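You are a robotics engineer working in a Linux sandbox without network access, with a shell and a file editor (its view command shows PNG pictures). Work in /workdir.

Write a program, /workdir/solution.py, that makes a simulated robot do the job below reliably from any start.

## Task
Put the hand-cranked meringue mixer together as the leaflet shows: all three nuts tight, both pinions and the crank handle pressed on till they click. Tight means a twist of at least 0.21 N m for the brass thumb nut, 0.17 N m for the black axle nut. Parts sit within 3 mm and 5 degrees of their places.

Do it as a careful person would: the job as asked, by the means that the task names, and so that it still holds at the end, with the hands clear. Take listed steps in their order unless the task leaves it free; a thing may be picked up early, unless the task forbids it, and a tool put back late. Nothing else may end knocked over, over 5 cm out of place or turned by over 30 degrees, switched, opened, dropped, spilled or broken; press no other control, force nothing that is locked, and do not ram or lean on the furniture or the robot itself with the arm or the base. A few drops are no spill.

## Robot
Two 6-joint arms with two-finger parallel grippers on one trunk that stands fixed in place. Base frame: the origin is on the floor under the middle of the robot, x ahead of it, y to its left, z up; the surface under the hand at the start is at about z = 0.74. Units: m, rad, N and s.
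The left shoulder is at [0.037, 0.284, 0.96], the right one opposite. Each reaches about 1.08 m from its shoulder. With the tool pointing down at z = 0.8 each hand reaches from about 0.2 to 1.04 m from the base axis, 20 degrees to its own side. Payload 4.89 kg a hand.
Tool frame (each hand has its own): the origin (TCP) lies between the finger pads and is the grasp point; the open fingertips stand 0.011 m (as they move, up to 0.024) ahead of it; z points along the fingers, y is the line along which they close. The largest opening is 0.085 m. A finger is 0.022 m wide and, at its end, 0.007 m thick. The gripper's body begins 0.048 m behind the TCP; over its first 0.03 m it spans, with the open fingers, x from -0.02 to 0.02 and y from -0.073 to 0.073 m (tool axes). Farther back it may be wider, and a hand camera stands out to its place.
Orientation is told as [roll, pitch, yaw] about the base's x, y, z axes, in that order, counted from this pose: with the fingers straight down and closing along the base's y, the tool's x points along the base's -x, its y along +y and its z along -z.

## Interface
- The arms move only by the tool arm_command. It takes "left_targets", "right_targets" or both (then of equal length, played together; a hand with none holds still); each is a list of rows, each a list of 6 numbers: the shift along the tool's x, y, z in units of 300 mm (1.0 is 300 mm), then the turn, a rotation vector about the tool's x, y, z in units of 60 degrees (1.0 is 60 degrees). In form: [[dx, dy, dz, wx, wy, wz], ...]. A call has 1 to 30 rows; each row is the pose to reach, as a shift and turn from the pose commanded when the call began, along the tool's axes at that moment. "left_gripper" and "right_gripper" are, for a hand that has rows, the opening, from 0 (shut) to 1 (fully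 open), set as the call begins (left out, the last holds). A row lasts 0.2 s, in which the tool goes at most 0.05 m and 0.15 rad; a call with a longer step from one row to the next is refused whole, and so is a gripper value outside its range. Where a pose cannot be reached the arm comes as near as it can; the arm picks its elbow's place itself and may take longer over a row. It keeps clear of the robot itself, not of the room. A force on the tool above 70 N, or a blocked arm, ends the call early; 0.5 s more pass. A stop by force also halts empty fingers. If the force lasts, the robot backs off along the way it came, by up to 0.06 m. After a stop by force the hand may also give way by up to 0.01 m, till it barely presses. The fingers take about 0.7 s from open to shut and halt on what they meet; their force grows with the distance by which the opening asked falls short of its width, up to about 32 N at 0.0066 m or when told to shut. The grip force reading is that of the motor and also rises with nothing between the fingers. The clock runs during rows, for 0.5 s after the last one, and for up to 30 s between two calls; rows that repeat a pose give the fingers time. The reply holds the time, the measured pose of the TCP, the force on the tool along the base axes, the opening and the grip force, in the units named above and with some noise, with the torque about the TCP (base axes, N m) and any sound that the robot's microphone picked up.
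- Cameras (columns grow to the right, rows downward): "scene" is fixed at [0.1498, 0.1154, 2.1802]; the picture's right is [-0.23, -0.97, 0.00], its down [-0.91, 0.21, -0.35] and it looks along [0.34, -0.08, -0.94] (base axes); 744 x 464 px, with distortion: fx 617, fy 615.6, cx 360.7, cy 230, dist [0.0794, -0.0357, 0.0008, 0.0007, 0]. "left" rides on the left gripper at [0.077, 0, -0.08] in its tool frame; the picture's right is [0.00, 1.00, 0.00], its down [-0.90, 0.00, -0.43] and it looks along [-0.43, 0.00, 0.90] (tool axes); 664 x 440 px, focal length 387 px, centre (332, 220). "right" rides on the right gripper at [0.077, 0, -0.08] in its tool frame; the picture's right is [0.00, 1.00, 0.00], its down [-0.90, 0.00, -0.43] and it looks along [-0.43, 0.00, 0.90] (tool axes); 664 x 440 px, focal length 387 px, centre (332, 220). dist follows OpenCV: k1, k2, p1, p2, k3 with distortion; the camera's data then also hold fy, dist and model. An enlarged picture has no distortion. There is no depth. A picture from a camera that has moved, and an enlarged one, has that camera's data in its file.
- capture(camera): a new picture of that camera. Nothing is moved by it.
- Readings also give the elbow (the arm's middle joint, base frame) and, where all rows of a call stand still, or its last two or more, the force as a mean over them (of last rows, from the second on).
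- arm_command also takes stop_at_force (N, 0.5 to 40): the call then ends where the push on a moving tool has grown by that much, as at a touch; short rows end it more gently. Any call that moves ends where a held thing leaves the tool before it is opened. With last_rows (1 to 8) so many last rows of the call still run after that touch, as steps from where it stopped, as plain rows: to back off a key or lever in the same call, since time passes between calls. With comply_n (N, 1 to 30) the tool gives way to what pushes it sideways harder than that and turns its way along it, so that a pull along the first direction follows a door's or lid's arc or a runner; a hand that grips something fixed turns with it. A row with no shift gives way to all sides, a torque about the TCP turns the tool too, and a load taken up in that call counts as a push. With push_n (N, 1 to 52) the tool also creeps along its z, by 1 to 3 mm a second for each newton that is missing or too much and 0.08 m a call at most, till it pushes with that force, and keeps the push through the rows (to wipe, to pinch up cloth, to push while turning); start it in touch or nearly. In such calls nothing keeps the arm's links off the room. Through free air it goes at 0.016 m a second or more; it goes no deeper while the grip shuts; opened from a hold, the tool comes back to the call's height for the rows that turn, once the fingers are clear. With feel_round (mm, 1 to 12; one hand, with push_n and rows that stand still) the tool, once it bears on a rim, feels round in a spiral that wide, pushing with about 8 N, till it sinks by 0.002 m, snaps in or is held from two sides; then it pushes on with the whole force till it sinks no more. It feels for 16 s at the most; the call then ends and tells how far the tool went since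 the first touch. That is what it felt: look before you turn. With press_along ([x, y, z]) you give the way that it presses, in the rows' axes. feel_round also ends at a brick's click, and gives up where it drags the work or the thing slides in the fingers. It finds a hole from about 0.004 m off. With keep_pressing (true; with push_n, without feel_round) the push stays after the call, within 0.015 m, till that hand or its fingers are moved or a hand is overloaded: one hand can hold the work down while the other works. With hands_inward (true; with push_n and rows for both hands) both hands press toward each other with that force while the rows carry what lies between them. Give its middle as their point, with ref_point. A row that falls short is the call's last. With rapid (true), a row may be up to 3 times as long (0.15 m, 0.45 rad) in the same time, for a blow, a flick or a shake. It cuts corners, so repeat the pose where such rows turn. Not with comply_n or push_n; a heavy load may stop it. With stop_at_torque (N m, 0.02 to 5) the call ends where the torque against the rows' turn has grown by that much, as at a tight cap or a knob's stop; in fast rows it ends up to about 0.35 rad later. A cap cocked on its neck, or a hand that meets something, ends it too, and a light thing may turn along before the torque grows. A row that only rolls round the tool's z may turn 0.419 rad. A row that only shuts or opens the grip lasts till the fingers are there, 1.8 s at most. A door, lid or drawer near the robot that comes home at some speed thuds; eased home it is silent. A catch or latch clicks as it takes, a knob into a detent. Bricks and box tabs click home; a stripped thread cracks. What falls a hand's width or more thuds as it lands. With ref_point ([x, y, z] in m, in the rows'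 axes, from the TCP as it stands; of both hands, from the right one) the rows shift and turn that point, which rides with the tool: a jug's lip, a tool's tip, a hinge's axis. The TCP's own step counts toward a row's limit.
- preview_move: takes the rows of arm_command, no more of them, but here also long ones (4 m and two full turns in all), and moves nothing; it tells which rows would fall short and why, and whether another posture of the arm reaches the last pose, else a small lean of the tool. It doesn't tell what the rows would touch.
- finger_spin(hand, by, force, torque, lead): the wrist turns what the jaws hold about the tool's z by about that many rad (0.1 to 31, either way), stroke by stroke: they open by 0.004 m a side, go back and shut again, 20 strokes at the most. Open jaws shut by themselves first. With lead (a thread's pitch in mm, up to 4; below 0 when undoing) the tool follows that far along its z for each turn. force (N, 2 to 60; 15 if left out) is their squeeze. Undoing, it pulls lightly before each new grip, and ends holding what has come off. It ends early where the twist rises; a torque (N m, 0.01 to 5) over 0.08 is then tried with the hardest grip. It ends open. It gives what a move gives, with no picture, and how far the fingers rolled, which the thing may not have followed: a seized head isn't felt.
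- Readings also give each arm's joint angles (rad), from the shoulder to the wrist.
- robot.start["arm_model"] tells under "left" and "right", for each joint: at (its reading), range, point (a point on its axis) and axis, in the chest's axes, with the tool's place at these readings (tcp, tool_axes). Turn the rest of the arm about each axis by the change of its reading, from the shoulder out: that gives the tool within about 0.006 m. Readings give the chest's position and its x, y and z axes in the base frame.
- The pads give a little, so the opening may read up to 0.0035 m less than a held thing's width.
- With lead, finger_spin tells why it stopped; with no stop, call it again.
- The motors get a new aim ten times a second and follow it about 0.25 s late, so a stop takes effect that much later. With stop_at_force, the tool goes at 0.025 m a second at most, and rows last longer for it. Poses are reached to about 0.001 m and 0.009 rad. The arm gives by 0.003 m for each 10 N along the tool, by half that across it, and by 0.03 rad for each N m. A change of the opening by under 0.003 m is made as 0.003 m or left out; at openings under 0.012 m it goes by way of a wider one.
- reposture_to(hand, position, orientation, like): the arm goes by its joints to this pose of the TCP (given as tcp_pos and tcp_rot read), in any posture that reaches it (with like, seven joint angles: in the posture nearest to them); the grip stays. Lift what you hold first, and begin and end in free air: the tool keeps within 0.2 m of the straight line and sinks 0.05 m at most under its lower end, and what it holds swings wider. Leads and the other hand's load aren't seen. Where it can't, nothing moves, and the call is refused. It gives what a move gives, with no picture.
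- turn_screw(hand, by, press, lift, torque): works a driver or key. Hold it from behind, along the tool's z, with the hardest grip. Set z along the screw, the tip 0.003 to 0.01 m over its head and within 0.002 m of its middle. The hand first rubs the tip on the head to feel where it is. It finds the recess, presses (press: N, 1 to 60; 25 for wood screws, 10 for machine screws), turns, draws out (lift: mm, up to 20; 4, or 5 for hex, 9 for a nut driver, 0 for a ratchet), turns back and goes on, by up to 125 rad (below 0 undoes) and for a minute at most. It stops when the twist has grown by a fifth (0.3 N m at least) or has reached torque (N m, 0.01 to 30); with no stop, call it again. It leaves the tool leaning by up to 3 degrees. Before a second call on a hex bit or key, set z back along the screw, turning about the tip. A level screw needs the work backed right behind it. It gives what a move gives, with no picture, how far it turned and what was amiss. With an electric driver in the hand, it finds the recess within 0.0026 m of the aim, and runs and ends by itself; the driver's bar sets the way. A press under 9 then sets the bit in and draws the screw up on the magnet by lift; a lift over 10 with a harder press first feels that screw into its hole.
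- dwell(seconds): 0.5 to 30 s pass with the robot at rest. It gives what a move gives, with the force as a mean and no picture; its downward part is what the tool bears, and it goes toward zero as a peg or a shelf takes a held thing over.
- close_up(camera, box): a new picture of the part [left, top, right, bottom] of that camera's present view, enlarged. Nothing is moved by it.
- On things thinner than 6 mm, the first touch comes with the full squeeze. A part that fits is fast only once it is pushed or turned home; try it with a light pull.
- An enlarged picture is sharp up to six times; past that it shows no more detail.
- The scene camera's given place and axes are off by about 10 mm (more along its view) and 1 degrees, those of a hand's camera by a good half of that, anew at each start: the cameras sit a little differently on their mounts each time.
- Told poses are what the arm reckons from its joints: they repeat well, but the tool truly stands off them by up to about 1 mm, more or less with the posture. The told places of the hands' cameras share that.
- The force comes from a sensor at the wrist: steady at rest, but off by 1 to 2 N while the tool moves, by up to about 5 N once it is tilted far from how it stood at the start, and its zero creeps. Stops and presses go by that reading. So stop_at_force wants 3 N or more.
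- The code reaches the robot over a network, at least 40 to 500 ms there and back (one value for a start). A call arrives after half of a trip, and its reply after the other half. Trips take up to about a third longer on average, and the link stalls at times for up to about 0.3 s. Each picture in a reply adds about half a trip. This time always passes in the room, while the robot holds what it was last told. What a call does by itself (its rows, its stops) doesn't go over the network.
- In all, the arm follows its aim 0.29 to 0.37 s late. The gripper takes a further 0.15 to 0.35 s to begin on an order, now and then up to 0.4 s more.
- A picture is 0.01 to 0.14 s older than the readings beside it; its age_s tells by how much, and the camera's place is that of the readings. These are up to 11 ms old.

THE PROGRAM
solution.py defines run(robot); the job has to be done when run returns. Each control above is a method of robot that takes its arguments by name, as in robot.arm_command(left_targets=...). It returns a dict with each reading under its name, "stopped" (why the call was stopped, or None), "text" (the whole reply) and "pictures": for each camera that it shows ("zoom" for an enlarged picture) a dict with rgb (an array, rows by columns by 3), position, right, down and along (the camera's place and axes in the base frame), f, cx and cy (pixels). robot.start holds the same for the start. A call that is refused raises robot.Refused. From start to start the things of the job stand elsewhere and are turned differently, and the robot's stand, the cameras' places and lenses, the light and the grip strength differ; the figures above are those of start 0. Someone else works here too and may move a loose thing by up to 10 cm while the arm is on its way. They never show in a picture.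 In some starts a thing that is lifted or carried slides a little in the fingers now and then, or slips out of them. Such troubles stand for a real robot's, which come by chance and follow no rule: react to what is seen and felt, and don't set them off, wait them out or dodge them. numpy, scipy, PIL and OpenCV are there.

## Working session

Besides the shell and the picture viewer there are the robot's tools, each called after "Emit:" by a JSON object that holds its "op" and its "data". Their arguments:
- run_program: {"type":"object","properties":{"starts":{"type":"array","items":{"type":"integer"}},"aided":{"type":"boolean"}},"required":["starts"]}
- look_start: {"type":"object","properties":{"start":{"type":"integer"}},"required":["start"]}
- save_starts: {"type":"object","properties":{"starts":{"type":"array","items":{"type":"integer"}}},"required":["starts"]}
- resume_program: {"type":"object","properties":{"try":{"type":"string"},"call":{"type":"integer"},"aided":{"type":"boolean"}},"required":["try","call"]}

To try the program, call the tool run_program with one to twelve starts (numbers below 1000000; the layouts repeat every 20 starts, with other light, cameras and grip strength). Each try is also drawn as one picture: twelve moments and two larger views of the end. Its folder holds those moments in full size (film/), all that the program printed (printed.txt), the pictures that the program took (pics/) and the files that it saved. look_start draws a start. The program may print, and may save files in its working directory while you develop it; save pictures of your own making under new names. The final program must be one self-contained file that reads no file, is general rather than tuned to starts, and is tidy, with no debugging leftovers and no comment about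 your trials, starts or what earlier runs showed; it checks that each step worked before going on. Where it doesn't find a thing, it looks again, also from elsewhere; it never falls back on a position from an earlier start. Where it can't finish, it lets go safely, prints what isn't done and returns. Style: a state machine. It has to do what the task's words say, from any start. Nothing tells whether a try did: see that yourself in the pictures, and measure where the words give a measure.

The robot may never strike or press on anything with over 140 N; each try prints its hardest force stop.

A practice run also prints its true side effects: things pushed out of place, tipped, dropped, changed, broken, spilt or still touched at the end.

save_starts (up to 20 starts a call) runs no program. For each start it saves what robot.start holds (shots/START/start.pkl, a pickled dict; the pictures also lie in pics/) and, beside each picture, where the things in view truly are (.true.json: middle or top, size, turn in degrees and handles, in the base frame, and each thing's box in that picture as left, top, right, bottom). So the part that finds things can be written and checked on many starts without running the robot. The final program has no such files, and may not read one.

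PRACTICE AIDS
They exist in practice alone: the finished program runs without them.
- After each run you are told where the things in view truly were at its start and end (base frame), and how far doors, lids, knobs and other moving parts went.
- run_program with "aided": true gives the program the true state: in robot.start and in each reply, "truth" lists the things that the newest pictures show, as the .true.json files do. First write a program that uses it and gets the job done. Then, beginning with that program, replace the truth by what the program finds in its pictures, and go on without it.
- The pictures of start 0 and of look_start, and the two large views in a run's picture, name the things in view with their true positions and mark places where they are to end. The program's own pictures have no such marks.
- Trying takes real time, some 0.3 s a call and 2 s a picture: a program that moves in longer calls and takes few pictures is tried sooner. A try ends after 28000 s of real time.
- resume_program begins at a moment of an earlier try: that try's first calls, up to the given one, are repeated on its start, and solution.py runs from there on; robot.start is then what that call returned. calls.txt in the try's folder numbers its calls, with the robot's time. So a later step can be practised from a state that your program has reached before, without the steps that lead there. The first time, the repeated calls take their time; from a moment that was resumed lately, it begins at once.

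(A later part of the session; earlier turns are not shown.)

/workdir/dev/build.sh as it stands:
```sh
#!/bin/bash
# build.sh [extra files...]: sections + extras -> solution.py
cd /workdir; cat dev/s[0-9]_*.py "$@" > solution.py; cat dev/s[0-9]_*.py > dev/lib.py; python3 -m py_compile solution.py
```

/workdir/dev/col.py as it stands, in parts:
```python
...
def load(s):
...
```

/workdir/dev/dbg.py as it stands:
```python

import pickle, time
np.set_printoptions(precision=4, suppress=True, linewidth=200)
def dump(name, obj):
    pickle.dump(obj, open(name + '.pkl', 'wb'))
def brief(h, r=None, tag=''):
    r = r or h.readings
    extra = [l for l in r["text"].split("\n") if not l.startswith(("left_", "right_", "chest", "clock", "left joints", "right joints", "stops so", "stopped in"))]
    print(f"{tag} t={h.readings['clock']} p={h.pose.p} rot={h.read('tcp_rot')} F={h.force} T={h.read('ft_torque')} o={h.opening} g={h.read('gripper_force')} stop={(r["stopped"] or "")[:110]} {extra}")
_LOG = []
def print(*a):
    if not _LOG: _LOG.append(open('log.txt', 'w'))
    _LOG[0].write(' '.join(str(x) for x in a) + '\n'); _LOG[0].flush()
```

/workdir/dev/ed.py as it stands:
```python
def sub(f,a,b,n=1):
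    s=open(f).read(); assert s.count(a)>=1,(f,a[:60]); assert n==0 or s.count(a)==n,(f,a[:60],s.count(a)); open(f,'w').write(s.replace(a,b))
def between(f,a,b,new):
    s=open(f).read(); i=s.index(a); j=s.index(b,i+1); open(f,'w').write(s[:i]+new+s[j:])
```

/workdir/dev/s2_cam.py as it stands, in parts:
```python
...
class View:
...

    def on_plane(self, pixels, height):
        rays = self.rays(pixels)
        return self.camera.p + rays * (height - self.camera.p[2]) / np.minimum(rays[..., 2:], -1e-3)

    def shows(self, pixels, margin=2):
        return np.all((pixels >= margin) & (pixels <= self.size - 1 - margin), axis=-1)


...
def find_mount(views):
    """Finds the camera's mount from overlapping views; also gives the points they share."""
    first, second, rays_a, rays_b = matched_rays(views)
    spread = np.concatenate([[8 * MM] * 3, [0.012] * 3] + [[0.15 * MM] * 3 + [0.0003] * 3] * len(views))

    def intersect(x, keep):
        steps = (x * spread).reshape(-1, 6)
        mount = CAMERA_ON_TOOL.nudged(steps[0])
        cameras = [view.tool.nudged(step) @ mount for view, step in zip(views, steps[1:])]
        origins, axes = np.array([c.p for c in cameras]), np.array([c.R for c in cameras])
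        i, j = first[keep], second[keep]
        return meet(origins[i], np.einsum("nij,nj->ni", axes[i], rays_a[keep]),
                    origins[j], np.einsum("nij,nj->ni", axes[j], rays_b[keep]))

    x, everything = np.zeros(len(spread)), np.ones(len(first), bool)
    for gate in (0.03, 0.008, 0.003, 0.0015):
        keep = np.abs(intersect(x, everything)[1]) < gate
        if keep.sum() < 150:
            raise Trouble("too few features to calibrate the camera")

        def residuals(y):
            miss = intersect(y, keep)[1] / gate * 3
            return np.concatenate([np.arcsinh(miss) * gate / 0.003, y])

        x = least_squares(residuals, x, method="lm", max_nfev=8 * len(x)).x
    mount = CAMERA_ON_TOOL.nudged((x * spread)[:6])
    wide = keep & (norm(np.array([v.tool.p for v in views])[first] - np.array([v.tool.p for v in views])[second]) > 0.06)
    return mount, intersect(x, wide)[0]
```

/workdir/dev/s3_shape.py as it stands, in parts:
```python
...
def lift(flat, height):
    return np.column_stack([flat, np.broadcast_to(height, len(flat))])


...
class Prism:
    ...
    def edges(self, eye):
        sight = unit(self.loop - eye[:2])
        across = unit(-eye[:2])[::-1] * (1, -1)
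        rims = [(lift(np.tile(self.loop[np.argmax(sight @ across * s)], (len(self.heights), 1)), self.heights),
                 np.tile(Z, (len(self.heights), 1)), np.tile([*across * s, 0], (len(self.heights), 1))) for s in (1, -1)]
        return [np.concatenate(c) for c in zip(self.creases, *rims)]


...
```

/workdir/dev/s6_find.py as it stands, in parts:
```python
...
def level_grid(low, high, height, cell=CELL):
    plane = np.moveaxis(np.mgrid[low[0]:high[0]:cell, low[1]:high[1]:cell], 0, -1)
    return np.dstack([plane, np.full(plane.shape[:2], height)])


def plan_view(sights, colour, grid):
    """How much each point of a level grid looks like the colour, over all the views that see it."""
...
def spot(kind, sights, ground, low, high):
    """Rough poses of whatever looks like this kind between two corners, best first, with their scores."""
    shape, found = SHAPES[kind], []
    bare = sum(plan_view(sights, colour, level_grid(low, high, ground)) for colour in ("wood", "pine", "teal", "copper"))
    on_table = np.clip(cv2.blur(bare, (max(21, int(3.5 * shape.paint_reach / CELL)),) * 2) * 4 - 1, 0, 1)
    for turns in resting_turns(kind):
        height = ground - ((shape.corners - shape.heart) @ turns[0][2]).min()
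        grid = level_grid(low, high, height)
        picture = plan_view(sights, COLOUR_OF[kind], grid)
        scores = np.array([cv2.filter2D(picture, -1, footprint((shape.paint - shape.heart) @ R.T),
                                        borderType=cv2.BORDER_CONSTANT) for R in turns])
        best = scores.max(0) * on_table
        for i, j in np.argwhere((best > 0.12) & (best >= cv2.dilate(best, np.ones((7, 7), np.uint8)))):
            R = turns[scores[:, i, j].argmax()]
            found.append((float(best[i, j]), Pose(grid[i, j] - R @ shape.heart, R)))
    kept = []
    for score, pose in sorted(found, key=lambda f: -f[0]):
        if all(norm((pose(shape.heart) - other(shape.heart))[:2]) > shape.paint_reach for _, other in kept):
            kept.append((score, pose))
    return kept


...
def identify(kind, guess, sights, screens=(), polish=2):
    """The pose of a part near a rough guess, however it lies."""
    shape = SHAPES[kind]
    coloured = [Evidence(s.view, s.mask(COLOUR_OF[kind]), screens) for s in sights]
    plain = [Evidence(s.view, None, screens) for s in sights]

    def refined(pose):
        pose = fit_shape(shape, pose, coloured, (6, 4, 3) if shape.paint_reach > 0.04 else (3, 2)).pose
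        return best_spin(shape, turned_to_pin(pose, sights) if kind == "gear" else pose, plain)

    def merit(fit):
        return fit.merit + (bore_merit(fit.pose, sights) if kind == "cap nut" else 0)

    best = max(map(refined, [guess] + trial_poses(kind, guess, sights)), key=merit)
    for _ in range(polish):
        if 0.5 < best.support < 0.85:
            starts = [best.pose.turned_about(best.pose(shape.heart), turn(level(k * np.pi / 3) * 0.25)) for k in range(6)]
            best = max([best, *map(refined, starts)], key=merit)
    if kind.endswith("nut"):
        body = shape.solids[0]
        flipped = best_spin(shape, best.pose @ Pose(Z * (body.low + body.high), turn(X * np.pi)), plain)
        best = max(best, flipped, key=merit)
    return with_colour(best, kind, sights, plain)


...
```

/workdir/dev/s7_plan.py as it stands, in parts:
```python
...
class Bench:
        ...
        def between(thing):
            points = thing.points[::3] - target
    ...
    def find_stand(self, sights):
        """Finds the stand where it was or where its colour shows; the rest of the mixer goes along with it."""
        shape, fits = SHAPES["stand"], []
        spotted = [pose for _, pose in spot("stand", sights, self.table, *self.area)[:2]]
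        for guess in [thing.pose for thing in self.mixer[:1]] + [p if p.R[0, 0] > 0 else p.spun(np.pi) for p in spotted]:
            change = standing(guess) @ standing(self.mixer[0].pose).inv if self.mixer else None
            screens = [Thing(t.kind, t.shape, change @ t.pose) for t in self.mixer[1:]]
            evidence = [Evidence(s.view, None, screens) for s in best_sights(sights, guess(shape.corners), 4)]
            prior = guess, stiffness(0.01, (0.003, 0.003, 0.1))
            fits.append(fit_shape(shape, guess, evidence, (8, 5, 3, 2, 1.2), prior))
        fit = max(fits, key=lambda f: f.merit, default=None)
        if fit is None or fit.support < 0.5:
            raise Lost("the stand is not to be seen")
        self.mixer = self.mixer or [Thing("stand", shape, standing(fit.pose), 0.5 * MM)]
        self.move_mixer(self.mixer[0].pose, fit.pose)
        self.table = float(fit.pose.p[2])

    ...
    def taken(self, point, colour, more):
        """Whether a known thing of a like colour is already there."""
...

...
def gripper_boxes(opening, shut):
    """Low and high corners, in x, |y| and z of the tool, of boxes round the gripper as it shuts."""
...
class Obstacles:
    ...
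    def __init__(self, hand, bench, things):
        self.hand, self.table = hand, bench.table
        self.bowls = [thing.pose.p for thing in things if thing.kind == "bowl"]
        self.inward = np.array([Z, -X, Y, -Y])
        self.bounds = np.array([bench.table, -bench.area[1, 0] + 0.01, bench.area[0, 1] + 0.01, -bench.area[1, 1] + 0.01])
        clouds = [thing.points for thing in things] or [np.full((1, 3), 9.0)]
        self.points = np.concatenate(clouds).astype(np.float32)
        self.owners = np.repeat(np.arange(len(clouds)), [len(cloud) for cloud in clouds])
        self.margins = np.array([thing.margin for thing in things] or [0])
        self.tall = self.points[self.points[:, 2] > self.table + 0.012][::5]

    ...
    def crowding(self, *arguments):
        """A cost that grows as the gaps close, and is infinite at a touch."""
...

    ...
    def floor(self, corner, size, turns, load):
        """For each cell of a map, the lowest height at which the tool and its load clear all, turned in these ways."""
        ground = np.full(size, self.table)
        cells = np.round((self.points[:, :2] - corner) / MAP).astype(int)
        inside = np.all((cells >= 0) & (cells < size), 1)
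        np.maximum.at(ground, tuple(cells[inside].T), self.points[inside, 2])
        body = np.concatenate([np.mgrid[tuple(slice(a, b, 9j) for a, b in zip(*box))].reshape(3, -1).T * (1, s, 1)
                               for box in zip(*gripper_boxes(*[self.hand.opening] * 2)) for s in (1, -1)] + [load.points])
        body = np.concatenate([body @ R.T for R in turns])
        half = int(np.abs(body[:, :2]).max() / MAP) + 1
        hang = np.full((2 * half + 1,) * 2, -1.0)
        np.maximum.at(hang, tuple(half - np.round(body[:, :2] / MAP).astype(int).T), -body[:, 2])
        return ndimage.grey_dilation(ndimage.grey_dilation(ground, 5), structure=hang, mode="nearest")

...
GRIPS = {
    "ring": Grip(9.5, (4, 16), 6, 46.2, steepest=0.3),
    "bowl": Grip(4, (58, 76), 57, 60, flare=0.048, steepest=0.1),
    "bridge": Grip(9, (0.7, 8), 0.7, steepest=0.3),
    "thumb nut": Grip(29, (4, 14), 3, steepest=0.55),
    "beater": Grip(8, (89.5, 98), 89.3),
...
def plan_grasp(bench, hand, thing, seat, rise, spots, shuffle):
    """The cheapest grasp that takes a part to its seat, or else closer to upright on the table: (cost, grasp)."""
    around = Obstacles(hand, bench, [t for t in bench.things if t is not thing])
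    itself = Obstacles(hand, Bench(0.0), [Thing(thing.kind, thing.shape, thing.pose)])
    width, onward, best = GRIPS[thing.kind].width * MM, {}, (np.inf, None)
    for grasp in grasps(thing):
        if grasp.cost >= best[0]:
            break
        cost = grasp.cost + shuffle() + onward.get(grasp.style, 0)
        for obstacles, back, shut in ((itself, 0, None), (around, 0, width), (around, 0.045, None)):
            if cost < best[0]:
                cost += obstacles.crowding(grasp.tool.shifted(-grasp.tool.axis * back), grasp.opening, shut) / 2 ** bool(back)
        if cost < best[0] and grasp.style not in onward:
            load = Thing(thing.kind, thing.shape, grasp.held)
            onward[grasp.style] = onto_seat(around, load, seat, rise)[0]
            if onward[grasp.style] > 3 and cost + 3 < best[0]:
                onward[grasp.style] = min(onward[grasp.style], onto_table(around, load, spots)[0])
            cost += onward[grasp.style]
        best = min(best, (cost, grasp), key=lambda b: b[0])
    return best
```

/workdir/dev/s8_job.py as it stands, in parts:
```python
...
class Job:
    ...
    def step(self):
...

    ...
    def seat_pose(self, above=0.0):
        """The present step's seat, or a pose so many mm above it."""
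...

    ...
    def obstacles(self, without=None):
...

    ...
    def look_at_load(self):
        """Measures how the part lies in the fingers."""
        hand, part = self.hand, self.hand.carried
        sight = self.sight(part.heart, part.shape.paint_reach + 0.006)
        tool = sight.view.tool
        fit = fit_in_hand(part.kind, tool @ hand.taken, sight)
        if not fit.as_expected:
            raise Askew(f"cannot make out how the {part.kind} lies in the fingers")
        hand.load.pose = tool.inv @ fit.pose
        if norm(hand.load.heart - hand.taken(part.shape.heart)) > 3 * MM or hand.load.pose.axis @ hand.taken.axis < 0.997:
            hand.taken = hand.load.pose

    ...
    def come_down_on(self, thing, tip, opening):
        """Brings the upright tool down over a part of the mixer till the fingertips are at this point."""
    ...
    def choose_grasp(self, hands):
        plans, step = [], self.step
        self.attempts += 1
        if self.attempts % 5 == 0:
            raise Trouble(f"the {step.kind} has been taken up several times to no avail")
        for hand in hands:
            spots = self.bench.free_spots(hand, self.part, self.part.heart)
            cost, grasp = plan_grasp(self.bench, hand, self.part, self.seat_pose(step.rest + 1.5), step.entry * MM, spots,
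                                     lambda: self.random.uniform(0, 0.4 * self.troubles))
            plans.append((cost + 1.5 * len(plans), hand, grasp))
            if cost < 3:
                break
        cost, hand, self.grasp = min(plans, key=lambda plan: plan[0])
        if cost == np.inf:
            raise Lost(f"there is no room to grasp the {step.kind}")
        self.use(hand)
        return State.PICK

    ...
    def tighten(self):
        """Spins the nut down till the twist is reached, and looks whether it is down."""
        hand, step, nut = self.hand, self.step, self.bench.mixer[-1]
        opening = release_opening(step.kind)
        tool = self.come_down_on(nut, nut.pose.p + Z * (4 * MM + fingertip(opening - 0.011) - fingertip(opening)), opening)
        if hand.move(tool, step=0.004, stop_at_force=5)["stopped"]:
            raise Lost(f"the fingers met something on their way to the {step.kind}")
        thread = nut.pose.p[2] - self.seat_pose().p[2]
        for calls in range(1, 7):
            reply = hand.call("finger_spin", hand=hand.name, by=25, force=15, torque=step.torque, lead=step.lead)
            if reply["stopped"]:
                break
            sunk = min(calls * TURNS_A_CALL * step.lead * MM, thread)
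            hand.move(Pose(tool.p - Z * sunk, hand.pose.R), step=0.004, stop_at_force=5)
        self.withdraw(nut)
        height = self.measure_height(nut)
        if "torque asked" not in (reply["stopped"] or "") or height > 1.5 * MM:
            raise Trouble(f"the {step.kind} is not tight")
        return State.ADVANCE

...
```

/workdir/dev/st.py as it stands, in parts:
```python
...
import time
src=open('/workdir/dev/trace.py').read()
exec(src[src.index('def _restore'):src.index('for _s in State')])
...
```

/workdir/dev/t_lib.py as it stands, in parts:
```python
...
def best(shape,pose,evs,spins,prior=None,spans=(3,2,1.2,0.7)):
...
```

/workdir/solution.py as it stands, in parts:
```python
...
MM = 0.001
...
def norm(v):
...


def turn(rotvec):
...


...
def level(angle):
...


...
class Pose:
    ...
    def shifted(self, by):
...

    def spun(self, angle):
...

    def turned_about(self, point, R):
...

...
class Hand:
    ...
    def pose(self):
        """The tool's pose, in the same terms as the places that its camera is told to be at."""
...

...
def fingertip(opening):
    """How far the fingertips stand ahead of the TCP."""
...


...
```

```bash
cd /workdir && cp -r dev/s[0-9]_*.py /tmp/ && mkdir -p dev/old5 && cp dev/s[0-9]_*.py dev/old5/ && cat > dev/a.py <<'E'
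from ed import *
d='/workdir/dev/'
sub(d+'s2_cam.py','''    wide = keep & (norm(np.array([v.tool.p for v in views])[first] - np.array([v.tool.p for v in views])[second]) > 0.06)
    return mount, intersect(x, wide)[0]''','''    places = np.array([view.tool.p for view in views])
    return mount, intersect(x, keep & (norm(places[first] - places[second]) > 0.06))[0]''')
between(d+'s2_cam.py','    def on_plane','    def shows','')
sub(d+'s3_shape.py','''        rims = [(lift(np.tile(self.loop[np.argmax(sight @ across * s)], (len(self.heights), 1)), self.heights),
                 np.tile(Z, (len(self.heights), 1)), np.tile([*across * s, 0], (len(self.heights), 1))) for s in (1, -1)]
''','''        rows = (len(self.heights), 1)
        rims = [(lift(np.tile(self.loop[np.argmax(sight @ across * s)], rows), self.heights),
                 np.tile(Z, rows), np.tile([*across * s, 0], rows)) for s in (1, -1)]
''')
sub(d+'s6_find.py','''    bare = sum(plan_view(sights, colour, level_grid(low, high, ground)) for colour in ("wood", "pine", "teal", "copper"))
''','''    grid = level_grid(low, high, ground)
    bare = sum(plan_view(sights, colour, grid) for colour in ("wood", "pine", "teal", "copper"))
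''')
sub(d+'s6_find.py','''            starts = [best.pose.turned_about(best.pose(shape.heart), turn(level(k * np.pi / 3) * 0.25)) for k in range(6)]
''','''            tilts = [turn(level(k * np.pi / 3) * 0.25) for k in range(6)]
            starts = [best.pose.turned_about(best.pose(shape.heart), tilt) for tilt in tilts]
''')
sub(d+'s7_plan.py','''        for guess in [thing.pose for thing in self.mixer[:1]] + [p if p.R[0, 0] > 0 else p.spun(np.pi) for p in spotted]:
''','''        spotted = [pose if pose.R[0, 0] > 0 else pose.spun(np.pi) for pose in spotted]
        for guess in [thing.pose for thing in self.mixer[:1]] + spotted:
''')
sub(d+'s7_plan.py','''        self.bounds = np.array([bench.table, -bench.area[1, 0] + 0.01, bench.area[0, 1] + 0.01, -bench.area[1, 1] + 0.01])
''','''        low, high = bench.area[0] + 0.01, bench.area[1] - 0.01
        self.bounds = np.array([bench.table, -high[0], low[1], -high[1]])
''')
sub(d+'s7_plan.py','''        body = np.concatenate([np.mgrid[tuple(slice(a, b, 9j) for a, b in zip(*box))].reshape(3, -1).T * (1, s, 1)
                               for box in zip(*gripper_boxes(*[self.hand.opening] * 2)) for s in (1, -1)] + [load.points])
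''','''        boxes = [np.mgrid[tuple(slice(a, b, 9j) for a, b in zip(*box))].reshape(3, -1).T
                 for box in zip(*gripper_boxes(self.hand.opening, self.hand.opening))]
        body = np.concatenate([box * (1, s, 1) for box in boxes for s in (1, -1)] + [load.points])
''')
sub(d+'s7_plan.py','''                cost += obstacles.crowding(grasp.tool.shifted(-grasp.tool.axis * back), grasp.opening, shut) / 2 ** bool(back)
''','''                tool = grasp.tool.shifted(-grasp.tool.axis * back)
                cost += obstacles.crowding(tool, grasp.opening, shut) * (0.5 if back else 1)
''')
sub(d+'s8_job.py','''        if norm(hand.load.heart - hand.taken(part.shape.heart)) > 3 * MM or hand.load.pose.axis @ hand.taken.axis < 0.997:
''','''        slid = norm(hand.load.heart - hand.taken(part.shape.heart))
        if slid > 3 * MM or hand.load.pose.axis @ hand.taken.axis < 0.997:
''')
sub(d+'s8_job.py','''            cost, grasp = plan_grasp(self.bench, hand, self.part, self.seat_pose(step.rest + 1.5), step.entry * MM, spots,
                                     lambda: self.random.uniform(0, 0.4 * self.troubles))
''','''            cost, grasp = plan_grasp(self.bench, hand, self.part, self.seat_pose(step.rest + 1.5), step.entry * MM,
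                                     spots, lambda: self.random.uniform(0, 0.4 * self.troubles))
''')
sub(d+'s8_job.py','''        tool = self.come_down_on(nut, nut.pose.p + Z * (4 * MM + fingertip(opening - 0.011) - fingertip(opening)), opening)
''','''        reach_on_shutting = fingertip(GRIPS[step.kind].width * MM) - fingertip(opening)
        tool = self.come_down_on(nut, nut.pose.p + Z * (4 * MM + reach_on_shutting), opening)
''')
E
python3 dev/a.py && dev/build.sh && awk 'length>120{print FILENAME":"FNR": "$0}' dev/s[0-9]_*.py; grep -n "on_plane" dev/trace.py dev/s[0-9]*; diff -r dev/old5 dev 2>/dev/null | grep -v "^Only" | grep -c '^[<>]'; grep -n -B2 -A3 "^# ----" solution.py | grep -n -B1 "# ----" | head -60
```

```text
43
2-30-
3:31:# ---------------------------------------------------------------- geometry
--
9-112-
10:113:# ---------------------------------------------------------------- arms
--
16-292-
17:293:# ---------------------------------------------------------------- cameras
--
23-386-
24:387:# ---------------------------------------------------------------- shapes
--
30-554-
31:555:# ---------------------------------------------------------------- the mixer's parts (mm)
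--
37-608-
38:609:# ---------------------------------------------------------------- fitting shapes to pictures
--
44-762-
45:763:# ---------------------------------------------------------------- finding things by their colour
--
51-1079-
52:1080:# ---------------------------------------------------------------- the work place
--
58-1230-
59:1231:# ---------------------------------------------------------------- keeping clear
--
65-1440-
66:1441:# ---------------------------------------------------------------- choosing grasps
--
72-1616-
73:1617:# ---------------------------------------------------------------- the job
```

```bash
cd /workdir && dev/build.sh dev/dbg.py dev/trace.py && tail -8 solution.py
```

```text
    if _s is not State.END: _wrap(_s.name.lower())
def run(robot):
    t0 = time.time(); J = Job(robot)
    try:
        J.run()
    except Exception:
        builtins.print(traceback.format_exc()[-900:])
    builtins.print(f'done {J.done}/14 real {time.time() - t0:.0f}s cpu {time.process_time():.0f}s', _TROUBLES[:8], len(_TROUBLES))
```

Emit:
{"op": "run_program", "data": {"starts": [48,51,59,70,82,76,63]}}

```text
start 48: the program ran to its end; ended at 2210 s after 742 calls; force stops 0; side effects: none; picture: runs/019_start48/film.png
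truly, at the start (base frame, m): beater stand middle [0.563, -0.025, 0.801], turned -90.0 degrees; bowl ring middle [0.562, 0.162, 0.757], turned -165.0 degrees; copper bowl middle [0.469, 0.335, 0.787], turned 70.0 degrees; bridge middle [0.688, 0.255, 0.786], turned -91.0 degrees; balloon beater middle [0.693, -0.215, 0.798], turned 90.0 degrees; balloon beater middle [0.692, -0.3, 0.798], turned 90.0 degrees; spacer middle [0.657, -0.116, 0.746], turned 20.0 degrees; big gear middle [0.515, -0.453, 0.762], turned -65.0 degrees; washer middle [0.623, -0.27, 0.759], turned 90.0 degrees; brass thumb nut middle [0.469, -0.216, 0.756], turned 123.0 degrees; pinion middle [0.725, -0.145, 0.746], turned -160.0 degrees; brass thumb nut middle [0.478, -0.286, 0.756], turned 136.0 degrees; pinion middle [0.586, -0.251, 0.755], turned 174.0 degrees; black axle nut middle [0.529, -0.337, 0.757], turned 160.0 degrees; crank handle middle [0.758, -0.404, 0.754], turned 132.0 degrees; drying board middle [0.607, 0.257, 0.749], turned -91.0 degrees
truly, at the end (base frame, m): beater stand middle [0.563, -0.026, 0.801], turned -90.0 degrees; bowl ring middle [0.563, -0.026, 0.764], turned 138.0 degrees; copper bowl middle [0.562, -0.027, 0.8], turned 47.0 degrees; bridge middle [0.579, -0.025, 0.87], turned -90.0 degrees; balloon beater middle [0.563, -0.001, 0.822], turned 88.0 degrees; balloon beater middle [0.564, -0.049, 0.822], turned 89.0 degrees; big gear middle [0.609, -0.025, 0.877], turned -93.0 degrees; brass thumb nut middle [0.563, -0.112, 0.857], turned 96.0 degrees; pinion middle [0.563, -0.001, 0.867], turned -140.0 degrees; brass thumb nut middle [0.563, 0.06, 0.857], turned 118.0 degrees; pinion middle [0.564, -0.049, 0.867], turned -141.0 degrees; black axle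 nut middle [0.609, -0.025, 0.897], turned 34.0 degrees; crank handle middle [0.64, -0.027, 0.899], turned -169.0 degrees; drying board middle [0.597, -0.305, 0.761], turned -90.0 degrees; drying board middle [0.607, 0.257, 0.749], turned -91.0 degrees
done 14/14 real 2990s cpu 334s ['1:seat: the bowl sticks 3 mm above its seat', '9:find: the spacer is not where it was', '12:carry: the cap nut slipped out of the fingers', '12:set_down: the right hand was stopped on its way: stopped in row 15 (ri', '12:survey: the cap nut slipped out of the fingers', '12:tighten: the cap nut is not tight', '12:tighten: the cap nut is not tight', '12:tighten: the cap nut is not tight'] 11

start 51: the program ran to its end; ended at 1564 s after 473 calls; force stops 0; side effects: none; picture: runs/019_start51/film.png
truly, at the start (base frame, m): beater stand middle [0.573, -0.009, 0.801], turned -94.0 degrees; bowl ring middle [0.536, 0.193, 0.757], turned 91.0 degrees; copper bowl middle [0.531, 0.357, 0.787], turned 127.0 degrees; bridge middle [0.685, 0.271, 0.786], turned -89.0 degrees; balloon beater middle [0.74, -0.132, 0.789], turned 74.0 degrees; balloon beater middle [0.548, -0.326, 0.798], turned -101.0 degrees; spacer middle [0.675, -0.123, 0.746], turned 165.0 degrees; big gear middle [0.56, -0.452, 0.761], turned -72.0 degrees; washer middle [0.645, -0.265, 0.759], turned 90.0 degrees; brass thumb nut middle [0.663, -0.219, 0.756], turned 114.0 degrees; pinion middle [0.551, -0.264, 0.755], turned 69.0 degrees; brass thumb nut middle [0.486, -0.288, 0.756], turned 134.0 degrees; pinion middle [0.645, -0.307, 0.755], turned -138.0 degrees; black axle nut middle [0.685, -0.433, 0.757], turned -1.0 degrees; crank handle middle [0.606, -0.356, 0.759], turned 38.0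 degrees; drying board middle [0.604, 0.27, 0.749], turned -89.0 degrees
truly, at the end (base frame, m): beater stand middle [0.573, -0.009, 0.801], turned -94.0 degrees; bowl ring middle [0.573, -0.009, 0.764], turned 113.0 degrees; copper bowl middle [0.574, -0.008, 0.8], turned 149.0 degrees; bridge middle [0.589, -0.01, 0.87], turned -94.0 degrees; balloon beater middle [0.575, 0.015, 0.822], turned 74.0 degrees; balloon beater middle [0.573, -0.032, 0.822], turned -101.0 degrees; spacer middle [0.619, -0.012, 0.856], turned 120.0 degrees; big gear middle [0.619, -0.012, 0.877], turned -95.0 degrees; washer middle [0.619, -0.012, 0.887], turned 90.0 degrees; brass thumb nut middle [0.579, 0.077, 0.857], turned 82.0 degrees; pinion middle [0.575, 0.015, 0.867], turned 70.0 degrees; brass thumb nut middle [0.568, -0.095, 0.857], turned 97.0 degrees; pinion middle [0.573, -0.032, 0.867], turned -138.0 degrees; black axle nut middle [0.619, -0.012, 0.897], turned -28.0 degrees; crank handle middle [0.65, -0.015, 0.899], turned -25.0 degrees; drying board middle [0.604, 0.27, 0.749], turned -89.0 degrees
done 14/14 real 2064s cpu 124s ['3:tighten: the thumb nut is not tight'] 1

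start 59: the program ran to its end; ended at 1425 s after 463 calls; force stops 0; side effects: none; picture: runs/019_start59/film.png
truly, at the start (base frame, m): beater stand middle [0.611, 0.028, 0.801], turned -92.0 degrees; bowl ring middle [0.594, 0.217, 0.757], turned 173.0 degrees; copper bowl middle [0.521, 0.418, 0.787], turned 115.0 degrees; bridge middle [0.73, 0.296, 0.786], turned -93.0 degrees; balloon beater middle [0.765, -0.16, 0.798], turned 90.0 degrees; balloon beater middle [0.57, -0.275, 0.798], turned 124.0 degrees; spacer middle [0.752, -0.088, 0.746], turned 175.0 degrees; big gear middle [0.616, -0.367, 0.763], turned 2.0 degrees; washer middle [0.695, -0.215, 0.759], turned 90.0 degrees; brass thumb nut middle [0.701, -0.164, 0.756], turned -178.0 degrees; pinion middle [0.618, -0.115, 0.755], turned 9.0 degrees; brass thumb nut middle [0.565, -0.215, 0.756], turned 90.0 degrees; pinion middle [0.675, -0.253, 0.755], turned 78.0 degrees; black axle nut middle [0.813, -0.365, 0.757], turned 134.0 degrees; crank handle middle [0.716, -0.34, 0.759], turned 66.0 degrees; drying board middle [0.67, -0.25, 0.761], turned -90.0 degrees
truly, at the end (base frame, m): beater stand middle [0.611, 0.028, 0.801], turned -92.0 degrees; bowl ring middle [0.612, 0.028, 0.764], turned -165.0 degrees; copper bowl middle [0.611, 0.027, 0.8], turned 137.0 degrees; bridge middle [0.627, 0.027, 0.87], turned -92.0 degrees; balloon beater middle [0.61, 0.005, 0.822], turned 90.0 degrees; balloon beater middle [0.612, 0.053, 0.822], turned 123.0 degrees; spacer middle [0.657, 0.026, 0.856], turned -96.0 degrees; big gear middle [0.657, 0.026, 0.877], turned -92.0 degrees; washer middle [0.657, 0.027, 0.887], turned 90.0 degrees; brass thumb nut middle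 [0.614, 0.114, 0.857], turned 139.0 degrees; pinion middle [0.61, 0.005, 0.867], turned 85.0 degrees; brass thumb nut middle [0.607, -0.058, 0.857], turned 6.0 degrees; pinion middle [0.612, 0.053, 0.867], turned 47.0 degrees; black axle nut middle [0.657, 0.026, 0.897], turned 104.0 degrees; crank handle middle [0.688, 0.025, 0.899], turned -24.0 degrees; drying board middle [0.649, 0.299, 0.749], turned -93.0 degrees
done 14/14 real 2006s cpu 168s ['8:carry: no clear way for the right hand to [0.612 0.007 0.911]'] 1

start 70: the program ran to its end; ended at 1882 s after 647 calls; force stops 0; side effects: none; picture: runs/019_start70/film.png
truly, at the start (base frame, m): beater stand middle [0.555, -0.12, 0.801], turned -90.0 degrees; bowl ring middle [0.528, 0.109, 0.757], turned 89.0 degrees; copper bowl middle [0.502, 0.275, 0.787], turned 149.0 degrees; bridge middle [0.683, 0.124, 0.786], turned -102.0 degrees; balloon beater middle [0.731, -0.284, 0.798], turned 88.0 degrees; balloon beater middle [0.715, -0.409, 0.798], turned 89.0 degrees; spacer middle [0.585, -0.378, 0.755], turned -102.0 degrees; big gear middle [0.506, -0.545, 0.763], turned 37.0 degrees; washer middle [0.646, -0.377, 0.759], turned 89.0 degrees; brass thumb nut middle [0.495, -0.33, 0.756], turned 53.0 degrees; pinion middle [0.569, -0.329, 0.755], turned -94.0 degrees; brass thumb nut middle [0.592, -0.281, 0.756], turned -5.0 degrees; pinion middle [0.557, -0.43, 0.755], turned 103.0 degrees; black axle nut middle [0.608, -0.473, 0.757], turned 7.0 degrees; crank handle middle [0.375, -0.413, 0.75], turned -169.0 degrees; drying board middle [0.599, 0.183, 0.749], turned -91.0 degrees
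truly, at the end (base frame, m): beater stand middle [0.555, -0.12, 0.801], turned -90.0 degrees; bowl ring middle [0.555, -0.119, 0.764], turned 37.0 degrees; copper bowl middle [0.556, -0.12, 0.8], turned 126.0 degrees; bridge middle [0.571, -0.12, 0.87], turned -90.0 degrees; balloon beater middle [0.556, -0.144, 0.822], turned 87.0 degrees; balloon beater middle [0.556, -0.096, 0.822], turned 89.0 degrees; big gear middle [0.601, -0.12, 0.877], turned -89.0 degrees; brass thumb nut middle [0.555, -0.034, 0.857], turned 37.0 degrees; pinion middle [0.556, -0.144, 0.867], turned -28.0 degrees; brass thumb nut middle [0.555, -0.206, 0.857], turned -92.0 degrees; pinion middle [0.556, -0.096, 0.867], turned 87.0 degrees; black axle nut middle [0.601, -0.12, 0.897], turned 11.0 degrees; crank handle middle [0.632, -0.119, 0.899], turned -163.0 degrees; drying board middle [0.62, -0.412, 0.761], turned -91.0 degrees; drying board middle [0.599, 0.184, 0.749], turned -91.0 degrees
done 14/14 real 2438s cpu 247s ['0:carry: the ring slipped out of the fingers', '8:pick: the pinion has moved', '8:find: the pinion is not where it was', '10:pick: the gear slipped out of the fingers'] 4

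start 82: the program ran to its end; ended at 1593 s after 455 calls; force stops 0; side effects: none; picture: runs/019_start82/film.png
truly, at the start (base frame, m): beater stand middle [0.655, -0.12, 0.801], turned -90.0 degrees; bowl ring middle [0.643, 0.065, 0.757], turned -82.0 degrees; copper bowl middle [0.591, 0.264, 0.787], turned -63.0 degrees; bridge middle [0.772, 0.176, 0.786], turned -86.0 degrees; balloon beater middle [0.518, -0.344, 0.759], turned 89.0 degrees; balloon beater middle [0.79, -0.424, 0.798], turned -142.0 degrees; spacer middle [0.858, -0.38, 0.755], turned -17.0 degrees; big gear middle [0.579, -0.499, 0.763], turned -153.0 degrees; washer middle [0.745, -0.365, 0.759], turned 90.0 degrees; brass thumb nut middle [0.768, -0.224, 0.747], turned -104.0 degrees; pinion middle [0.837, -0.24, 0.746], turned 177.0 degrees; brass thumb nut middle [0.63, -0.263, 0.756], turned 87.0 degrees; pinion middle [0.708, -0.414, 0.755], turned 148.0 degrees; black axle nut middle [0.874, -0.438, 0.753], turned 144.0 degrees; crank handle middle [0.838, -0.534, 0.759], turned -154.0 degrees; drying board middle [0.691, 0.17, 0.749], turned -86.0 degrees
truly, at the end (base frame, m): beater stand middle [0.655, -0.12, 0.801], turned -90.0 degrees; bowl ring middle [0.656, -0.12, 0.764], turned -127.0 degrees; copper bowl middle [0.656, -0.121, 0.8], turned -86.0 degrees; bridge middle [0.672, -0.12, 0.87], turned -90.0 degrees; balloon beater middle [0.656, -0.144, 0.822], turned 30.0 degrees; balloon beater middle [0.656, -0.096, 0.822], turned -141.0 degrees; spacer middle [0.702, -0.12, 0.856], turned -34.0 degrees; big gear middle [0.702, -0.119, 0.877], turned -89.0 degrees; brass thumb nut middle [0.655, -0.034, 0.857], turned -173.0 degrees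; pinion middle [0.656, -0.096, 0.867], turned 87.0 degrees; brass thumb nut middle [0.655, -0.206, 0.857], turned 139.0 degrees; pinion middle [0.656, -0.144, 0.867], turned -167.0 degrees; black axle nut middle [0.702, -0.12, 0.897], turned 137.0 degrees; crank handle middle [0.733, -0.119, 0.899], turned -144.0 degrees
done 14/14 real 2148s cpu 130s [] 0

start 76: the program ran to its end; ended at 2487 s after 955 calls; force stops 0; side effects: none; picture: runs/019_start76/film.png
truly, at the start (base frame, m): beater stand middle [0.605, 0.03, 0.801], turned -90.0 degrees; bowl ring middle [0.546, 0.225, 0.757], turned 152.0 degrees; copper bowl middle [0.588, 0.44, 0.787], turned 101.0 degrees; bridge middle [0.725, 0.301, 0.786], turned -93.0 degrees; balloon beater middle [0.779, -0.044, 0.759], turned 8.0 degrees; balloon beater middle [0.802, -0.238, 0.798], turned -143.0 degrees; spacer middle [0.603, -0.164, 0.755], turned 123.0 degrees; big gear middle [0.588, -0.381, 0.763], turned -143.0 degrees; washer middle [0.695, -0.215, 0.759], turned 90.0 degrees; brass thumb nut middle [0.623, -0.257, 0.756], turned 39.0 degrees; pinion middle [0.705, -0.075, 0.746], turned 153.0 degrees; brass thumb nut middle [0.612, -0.121, 0.756], turned -10.0 degrees; pinion middle [0.704, -0.261, 0.755], turned 12.0 degrees; black axle nut middle [0.773, -0.399, 0.753], turned 19.0 degrees; crank handle middle [0.871, -0.403, 0.75], turned -60.0 degrees; drying board middle [0.644, 0.306, 0.749], turned -93.0 degrees
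truly, at the end (base frame, m): beater stand middle [0.605, 0.03, 0.801], turned -90.0 degrees; bowl ring middle [0.605, 0.03, 0.764], turned 107.0 degrees; copper bowl middle [0.605, 0.031, 0.8], turned 78.0 degrees; bridge middle [0.621, 0.03, 0.87], turned -90.0 degrees; balloon beater middle [0.605, 0.006, 0.822], turned -17.0 degrees; balloon beater middle [0.605, 0.054, 0.822], turned -145.0 degrees; big gear middle [0.651, 0.03, 0.877], turned -88.0 degrees; brass thumb nut middle [0.605, -0.056, 0.857], turned 17.0 degrees; pinion middle [0.605, 0.006, 0.867], turned 77.0 degrees; brass thumb nut middle [0.605, 0.116, 0.857], turned 93.0 degrees; pinion middle [0.605, 0.054, 0.867], turned 42.0 degrees; black axle nut middle [0.651, 0.03, 0.897], turned -80.0 degrees; crank handle middle [0.908, -0.208, 0.75], turned 55.0 degrees; drying board middle [0.644, 0.306, 0.749], turned -93.0 degrees; drying board middle [0.67, -0.25, 0.761], turned -90.0 degrees
done 13/14 real 3012s cpu 311s ['9:pick: the spacer has moved', '9:find: the spacer is not where it was', '9:carry: the spacer slipped out of the fingers', '13:set_down: the handle slipped out of the fingers', '13:find: there is no room to grasp the handle', '13:find: there is no room to grasp the handle', '13:find: there is no room to grasp the handle', '13:find: the handle has been taken up several times to no avail'] 14

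start 63: the program ran to its end; ended at 2782 s after 1085 calls; force stops 0; side effects: none; picture: runs/019_start63/film.png
truly, at the start (base frame, m): beater stand middle [0.565, -0.021, 0.801], turned -91.0 degrees; bowl ring middle [0.468, 0.171, 0.756], turned 3.0 degrees; copper bowl middle [0.432, 0.346, 0.784], turned -73.0 degrees; bridge middle [0.721, 0.28, 0.785], turned 0.0 degrees; balloon beater middle [0.687, -0.169, 0.798], turned -93.0 degrees; balloon beater middle [0.589, -0.325, 0.798], turned -123.0 degrees; spacer middle [0.679, -0.108, 0.746], turned -21.0 degrees; big gear middle [0.481, -0.426, 0.763], turned -106.0 degrees; washer middle [0.645, -0.265, 0.759], turned 90.0 degrees; brass thumb nut middle [0.578, -0.231, 0.756], turned 42.0 degrees; pinion middle [0.467, -0.166, 0.751], turned -119.0 degrees; brass thumb nut middle [0.49, -0.287, 0.756], turned 14.0 degrees; pinion middle [0.654, -0.323, 0.755], turned -56.0 degrees; black axle nut middle [0.773, -0.436, 0.753], turned 45.0 degrees; crank handle middle [0.654, -0.47, 0.75], turned -83.0 degrees; drying board middle [0.6, 0.28, 0.749], turned -87.0 degrees
truly, at the end (base frame, m): beater stand middle [0.569, -0.021, 0.801], turned -93.0 degrees; bowl ring middle [0.569, -0.021, 0.764], turned 95.0 degrees; copper bowl middle [0.57, -0.022, 0.8], turned -55.0 degrees; bridge middle [0.585, -0.023, 0.87], turned -93.0 degrees; balloon beater middle [0.571, 0.002, 0.822], turned -94.0 degrees; balloon beater middle [0.568, -0.045, 0.822], turned -125.0 degrees; big gear middle [0.615, -0.025, 0.877], turned -92.0 degrees; washer middle [0.616, -0.024, 0.887], turned -95.0 degrees; brass thumb nut middle [0.565, -0.107, 0.857], turned -24.0 degrees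; pinion middle [0.568, -0.045, 0.867], turned -81.0 degrees; brass thumb nut middle [0.573, 0.064, 0.857], turned -5.0 degrees; pinion middle [0.571, 0.002, 0.867], turned -124.0 degrees; black axle nut middle [0.615, -0.024, 0.897], turned 35.0 degrees; crank handle middle [0.598, 0.133, 0.756], turned -55.0 degrees; drying board middle [0.6, 0.28, 0.749], turned -87.0 degrees; drying board middle [0.62, -0.3, 0.761], turned -90.0 degrees
done 13/14 real 3615s cpu 386s ['0:pick: the ring has moved', '0:find: the ring is not where it was', '11:carry: the washer slipped out of the fingers', '13:press: the handle has not clicked on', '13:press: the handle is not to be seen on its seat', '13:find: the handle is not where it was', '13:press: the handle is not to be seen on its seat', '13:pick: the handle has moved'] 18
```

```bash
cd /workdir; awk '/FIND handle/{f=1} f' runs/019_start63/log.txt | cut -c1-230 | head -120
```

```text
[1606s #527] FIND handle (13) right
    o113_find_handle s=0.88 c=0.76 n=292 at=[654.6, -471.0, 750.7] tilt=85 d=[1.0, -0.9, -1.2]
    grasp right pitch=63 lean=22 yaw=21 h=[45.5, 3.0] o=0.0365 cpu=1
[1618s #532] PICK handle (13) right
    o115_ref_handle s=0.83 c=0.63 n=126 d=[-0.4, 0.5, 0.2] r=[-0.1, 0.2, -0.3]
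    #537 arm_command {'stop_at_force': 5} p=[631.2, -479.4, 771.5] F=[-0.1, 0.4, -0.1] o=0.0364  
    o116_hand_handle s=0.85 c=0.35 n=104 d=[0.8, 0.5, -0.5] r=[-1.0, -0.0, -0.0] heart=[-12.8, 0.4, 27.0] pitch=62.9 o=0.0224
[1635s #540] CARRY handle (13) right
    o117_hand_handle s=0.82 c=0.65 n=104 d=[1.2, 0.4, -1.2] r=[-1.0, 0.0, 0.5] heart=[-12.4, 0.3, 26.4] pitch=62.9 o=0.0224
    o118_ref_gear s=0.86 c=0.24 n=85 d=[1.0, -0.4, 0.0] r=[0.1, 0.5, 129.7]
    o119_hand_handle s=0.89 c=0.66 n=103 d=[1.2, 0.5, -1.2] r=[-1.0, 0.4, 0.3] heart=[-12.4, 0.4, 26.4] pitch=62.5 o=0.0224
    o120_ref_gear s=0.69 c=0.41 n=69 d=[-0.4, 0.1, -0.0] r=[-0.0, 0.0, 0.3]
[1651s #548] SEAT handle (13) right
    #551 arm_command {'stop_at_force': 4} p=[606.6, -11.1, 925.4] F=[0.4, 0.2, 1.2] o=0.0224 stopped in row 10 (right hand): the force on the tool changed by as mu  load=[0.3, 0.3, -1.2]
[1661s #553] CHECK handle (13) right
    o121_ref_handle s=0.86 c=0.56 n=107 d=[1.0, 0.1, -1.4] r=[0.3, 0.2, 0.1]
[1661s #554] PRESS handle (13) right
    #558 arm_command {'stop_at_force': 4} p=[593.7, 1.9, 950.3] F=[-0.5, -0.3, 4.2] o=0.0  
    #559 arm_command {'stop_at_force': 4} p=[593.8, 2.3, 950.4] F=[0.1, -0.3, 1.1] o=0.0 stopped in row 3 (right hand): the force on the tool changed by as muc 
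    #560 arm_command {'push_n': 12} p=[594.0, 2.9, 950.1] F=[-1.7, 0.1, 12.5] o=0.0  
    #561 arm_command {'push_n': 20} p=[594.2, 3.3, 949.9] F=[-2.9, 0.0, 20.9] o=0.0  
    #562 arm_command {'push_n': 28} p=[593.6, 3.8, 949.8] F=[-3.9, 0.4, 28.6] o=0.0  
    #563 arm_command {'push_n': 36} p=[593.5, 3.7, 949.7] F=[-4.8, 0.9, 36.3] o=0.0  
    #564 arm_command {'push_n': 44} p=[594.1, 4.2, 949.7] F=[-6.2, 1.0, 44.5] o=0.0  
    #565 arm_command {'push_n': 52} p=[593.7, 4.3, 949.6] F=[-7.4, -1.1, 52.3] o=0.0  
    o122_ref_gear s=0.82 c=0.51 n=271 d=[-1.0, 0.1, 0.1] r=[0.1, -0.1, -2.5]
    o123_ref_handle s=0.61 c=0.05 n=116 d=[0.2, 0.2, 1.1] r=[-0.0, 0.2, -0.0]
  !! Trouble the handle has not clicked on
[1693s #570] RECOVER handle (13) right
Trying again: the handle has not clicked on.
[1696s #571] PRESS handle (13) right
    #575 arm_command {'stop_at_force': 4} p=[594.2, 1.6, 948.1] F=[0.0, -0.5, 0.4] o=0.0  
    #576 arm_command {'stop_at_force': 4} p=[594.3, 1.7, 945.3] F=[0.2, -0.4, 0.2] o=0.0  
    #577 arm_command {'push_n': 12} p=[593.8, 2.2, 906.5] F=[-0.1, -0.9, 0.6] o=0.0  
    #578 arm_command {'push_n': 20} p=[593.3, 2.7, 902.7] F=[-4.6, -0.4, 20.3] o=0.0  
    #579 arm_command {'push_n': 28} p=[593.4, 2.7, 902.7] F=[-6.8, -0.6, 27.4] o=0.0  
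    #580 arm_command {'push_n': 36} p=[593.4, 2.8, 902.7] F=[-8.2, -1.2, 35.7] o=0.0  
    #581 arm_command {'push_n': 44} p=[593.5, 2.9, 902.6] F=[-10.0, -2.0, 43.7] o=0.0  
    #582 arm_command {'push_n': 52} p=[593.6, 3.1, 902.6] F=[-11.4, -2.8, 51.7] o=0.0  
    #585 arm_command {} p=[593.3, 1.3, 950.6] F=[0.2, -0.3, -0.1] o=0.04  ['heard: thud']
    o124_ref_gear s=0.88 c=0.78 n=221 d=[0.2, -0.1, 0.0] r=[0.0, 0.1, 0.4]
    o125_ref_handle s=0.50 c=0.03 n=122 d=[0.1, 0.0, 0.5] r=[0.0, 0.1, 0.0]
  !! Trouble the handle is not to be seen on its seat
[1728s #587] RECOVER handle (13) right
Trying again: the handle is not to be seen on its seat.
[1731s #588] FIND handle (13) right
    o126_find_handle s=0.54 c=0.03 n=192 at=[594.3, 1.8, 897.6] tilt=4 d=[0.6, 0.0, -2.5]
  !! Lost the handle is not where it was
[1740s #593] RECOVER handle (13) right
Trying again: the handle is not where it was.
[1740s #593] SURVEY handle (13) right
    table 0.74 [[0.2, -0.76], [0.99, 0.72]] [[-0.4, -0.1, 0.0], [-0.8, -0.1, 0.7]] stand [565.6, -20.8, 740.0] -0.6 [('handle', [626.0, -146.5])]
[1812s #634] FIND handle (13) left
    o128_find_handle s=0.87 c=0.72 n=346 at=[626.7, -148.6, 763.0] tilt=78 d=[0.1, -0.4, -0.7]
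    grasp right pitch=90 lean=12 yaw=-70 h=[45.5, 3.0] o=0.0365 cpu=74
[1829s #640] PICK handle (13) right
    o130_ref_handle s=0.88 c=0.67 n=141 d=[0.2, -0.0, 0.4] r=[-0.4, -0.1, -0.1]
    #646 arm_command {'stop_at_force': 5} p=[622.8, -136.7, 786.7] F=[0.3, -0.7, 0.3] o=0.0364  
    o131_hand_handle s=0.97 c=0.59 n=113 d=[1.0, 0.1, -0.9] r=[-0.6, -0.2, 0.8] heart=[-14.3, 0.1, 19.6] pitch=90.0 o=0.0227
[1876s #649] CARRY handle (13) right
[1876s #649] SET_DOWN handle (13) right
    o132_hand_handle s=0.97 c=0.63 n=112 d=[0.6, 0.1, -0.5] r=[-0.9, -0.5, 0.7] heart=[-14.7, 0.0, 20.0] pitch=90.2 o=0.0227
    #654 arm_command {'stop_at_force': 4} p=[545.5, -261.5, 781.7] F=[0.5, -0.4, 0.4] o=0.0227 stopped in row 6 (right hand): the force on the tool changed by as muc  load=[-3.5, -265.0, -112.0]
[1891s #656] FIND handle (13) right
    o133_find_handle s=0.93 c=0.65 n=282 at=[563.6, -267.1, 760.1] tilt=85 d=[1.7, -5.8, -1.4]
    grasp right pitch=54 lean=31 yaw=2 h=[45.5, 3.0] o=0.0365 cpu=10
[1900s #661] PICK handle (13) right
    o135_ref_handle s=0.87 c=0.47 n=118 d=[-0.5, 0.3, 0.1] r=[0.0, -0.3, 0.0]
    #666 arm_command {'stop_at_force': 5} p=[535.2, -268.0, 779.7] F=[-0.1, -0.4, -0.4] o=0.0364  
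    o136_hand_handle s=0.91 c=0.40 n=64 d=[0.5, 0.6, -1.0] r=[-1.3, 0.1, 0.2] heart=[-12.0, 0.5, 29.1] pitch=53.7 o=0.022
[1926s #669] CARRY handle (13) right
    o137_hand_handle s=0.95 c=0.58 n=64 d=[0.5, 0.6, -0.8] r=[-1.2, 0.1, 0.3] heart=[-12.1, 0.4, 29.3] pitch=53.7 o=0.022
    o138_ref_gear s=0.69 c=0.61 n=44 d=[0.4, -0.5, -0.0] r=[0.0, 0.0, -0.0]
    o139_hand_handle s=0.94 c=0.57 n=64 d=[0.5, 0.6, -1.0] r=[-1.2, 0.2, 0.2] heart=[-12.0, 0.4, 29.1] pitch=53.6 o=0.022
    o140_ref_gear s=0.41 c=0.50 n=72 d=[0.3, -1.8, -0.0] r=[0.1, 0.1, 25.0]
    o141_ref_bridge s=0.74 c=0.02 n=46 d=[0.4, -1.1, -0.0] r=[-0.0, -0.0, 0.6]
[1939s #678] SEAT handle (13) right
    #681 arm_command {'stop_at_force': 4} p=[609.0, -4.2, 929.0] F=[0.6, -0.7, 1.4] o=0.022 stopped in row 10 (right hand): the force on the tool changed by as mu  load=[0.2, 0.4, -1.5]
[1950s #683] CHECK handle (13) right
    o142_ref_handle s=0.89 c=0.48 n=117 d=[0.7, -0.3, -0.8] r=[-0.2, -0.6, 0.0]
[1950s #684] PRESS handle (13) right
    #688 arm_command {'stop_at_force': 4} p=[594.0, 2.3, 950.7] F=[0.0, -0.9, 1.5] o=0.0 stopped in row 11 (right hand): the force on the tool changed by as mu 
    #689 arm_command {'push_n': 12} p=[594.3, 2.9, 950.2] F=[-1.5, -0.3, 12.6] o=0.0  
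    #690 arm_command {'push_n': 20} p=[594.0, 3.4, 950.1] F=[-2.8, -0.6, 20.9] o=0.0  
    #691 arm_command {'push_n': 28} p=[594.3, 3.8, 949.9] F=[-3.0, 1.3, 26.4] o=0.0  
    #692 arm_command {'push_n': 36} p=[594.3, 4.2, 949.7] F=[-4.8, 0.9, 36.3] o=0.0  
    #693 arm_command {'push_n': 44} p=[594.4, 4.4, 949.7] F=[-6.8, -0.3, 42.9] o=0.0  
    #694 arm_command {'push_n': 52} p=[593.9, 4.9, 949.7] F=[-7.6, 0.4, 52.6] o=0.0  
    o143_ref_gear s=0.83 c=0.52 n=261 d=[-0.6, -0.6, 0.1] r=[0.0, -0.1, -1.9]
    o144_ref_handle s=0.50 c=0.07 n=116 d=[0.2, 0.1, 1.6] r=[-0.2, 0.3, 0.0]
  !! Trouble the handle is not to be seen on its seat
[1980s #699] RECOVER handle (13) right
Trying again: the handle is not to be seen on its seat.
[1983s #700] FIND handle (13) right
    o145_find_handle s=0.65 c=0.38 n=157 at=[589.6, -6.7, 892.9] tilt=29 d=[-5.5, -8.8, -7.5]
    grasp right pitch=0 lean=29 yaw=-34 h=[45.5, 8.5] o=0.0365 cpu=2
[1991s #705] PICK handle (13) right
    o147_ref_handle s=0.47 c=0.33 n=60 d=[0.3, -0.7, 0.7] r=[0.2, 0.0, 0.1]
  !! Trouble the handle has moved
[2000s #708] RECOVER handle (13) right
Trying again: the handle has moved.
[2002s #709] FIND handle (13) right
    o148_find_handle s=0.57 c=0.71 n=350 at=[584.5, -17.9, 888.8] tilt=136 d=[-3.7, -9.9, -7.1]
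  !! Trouble the handle has been taken up several times to no avail
[2011s #714] RECOVER handle (13) right
Trying again: the handle has been taken up several times to no avail.
[2011s #714] FIND handle (13) right
    o150_find_handle s=0.74 c=0.85 n=328 at=[585.3, -31.1, 882.6] tilt=84 d=[0.1, -16.3, -4.6]
    grasp right pitch=63 lean=21 yaw=83 h=[51.5, 3.0] o=0.0365 cpu=10
[2019s #719] PICK handle (13) right
    o152_ref_handle s=0.73 c=0.88 n=127 d=[0.1, -1.3, 0.4] r=[-0.3, 0.1, 0.1]
    #725 arm_command {'stop_at_force': 5} p=[580.6, -62.8, 904.9] F=[0.6, -1.1, 0.6] o=0.0364  
    o153_hand_handle s=0.92 c=0.63 n=90 d=[0.6, -1.0, -0.6] r=[1.6, -0.3, 1.6] heart=[-18.6, -1.1, 30.3] pitch=63.2 o=0.0208
[2048s #728] CARRY handle (13) right
    o154_hand_handle s=0.96 c=0.59 n=70 d=[0.3, -1.0, -0.4] r=[1.6, 0.0, 1.6] heart=[-18.9, -1.0, 30.5] pitch=62.9 o=0.0208
    o155_ref_gear s=0.51 c=0.58 n=63 d=[0.7, -0.2, -0.0] r=[-0.0, -0.0, -0.1]
    o156_ref_bridge s=0.00 c=0.04 n=1 d=[0.0, 0.0, 0.0] r=[0.0, 0.0, 0.0]
  !! Lost the gear is not where it was
[2056s #733] RECOVER handle (13) right
Trying again: the gear is not where it was.
```

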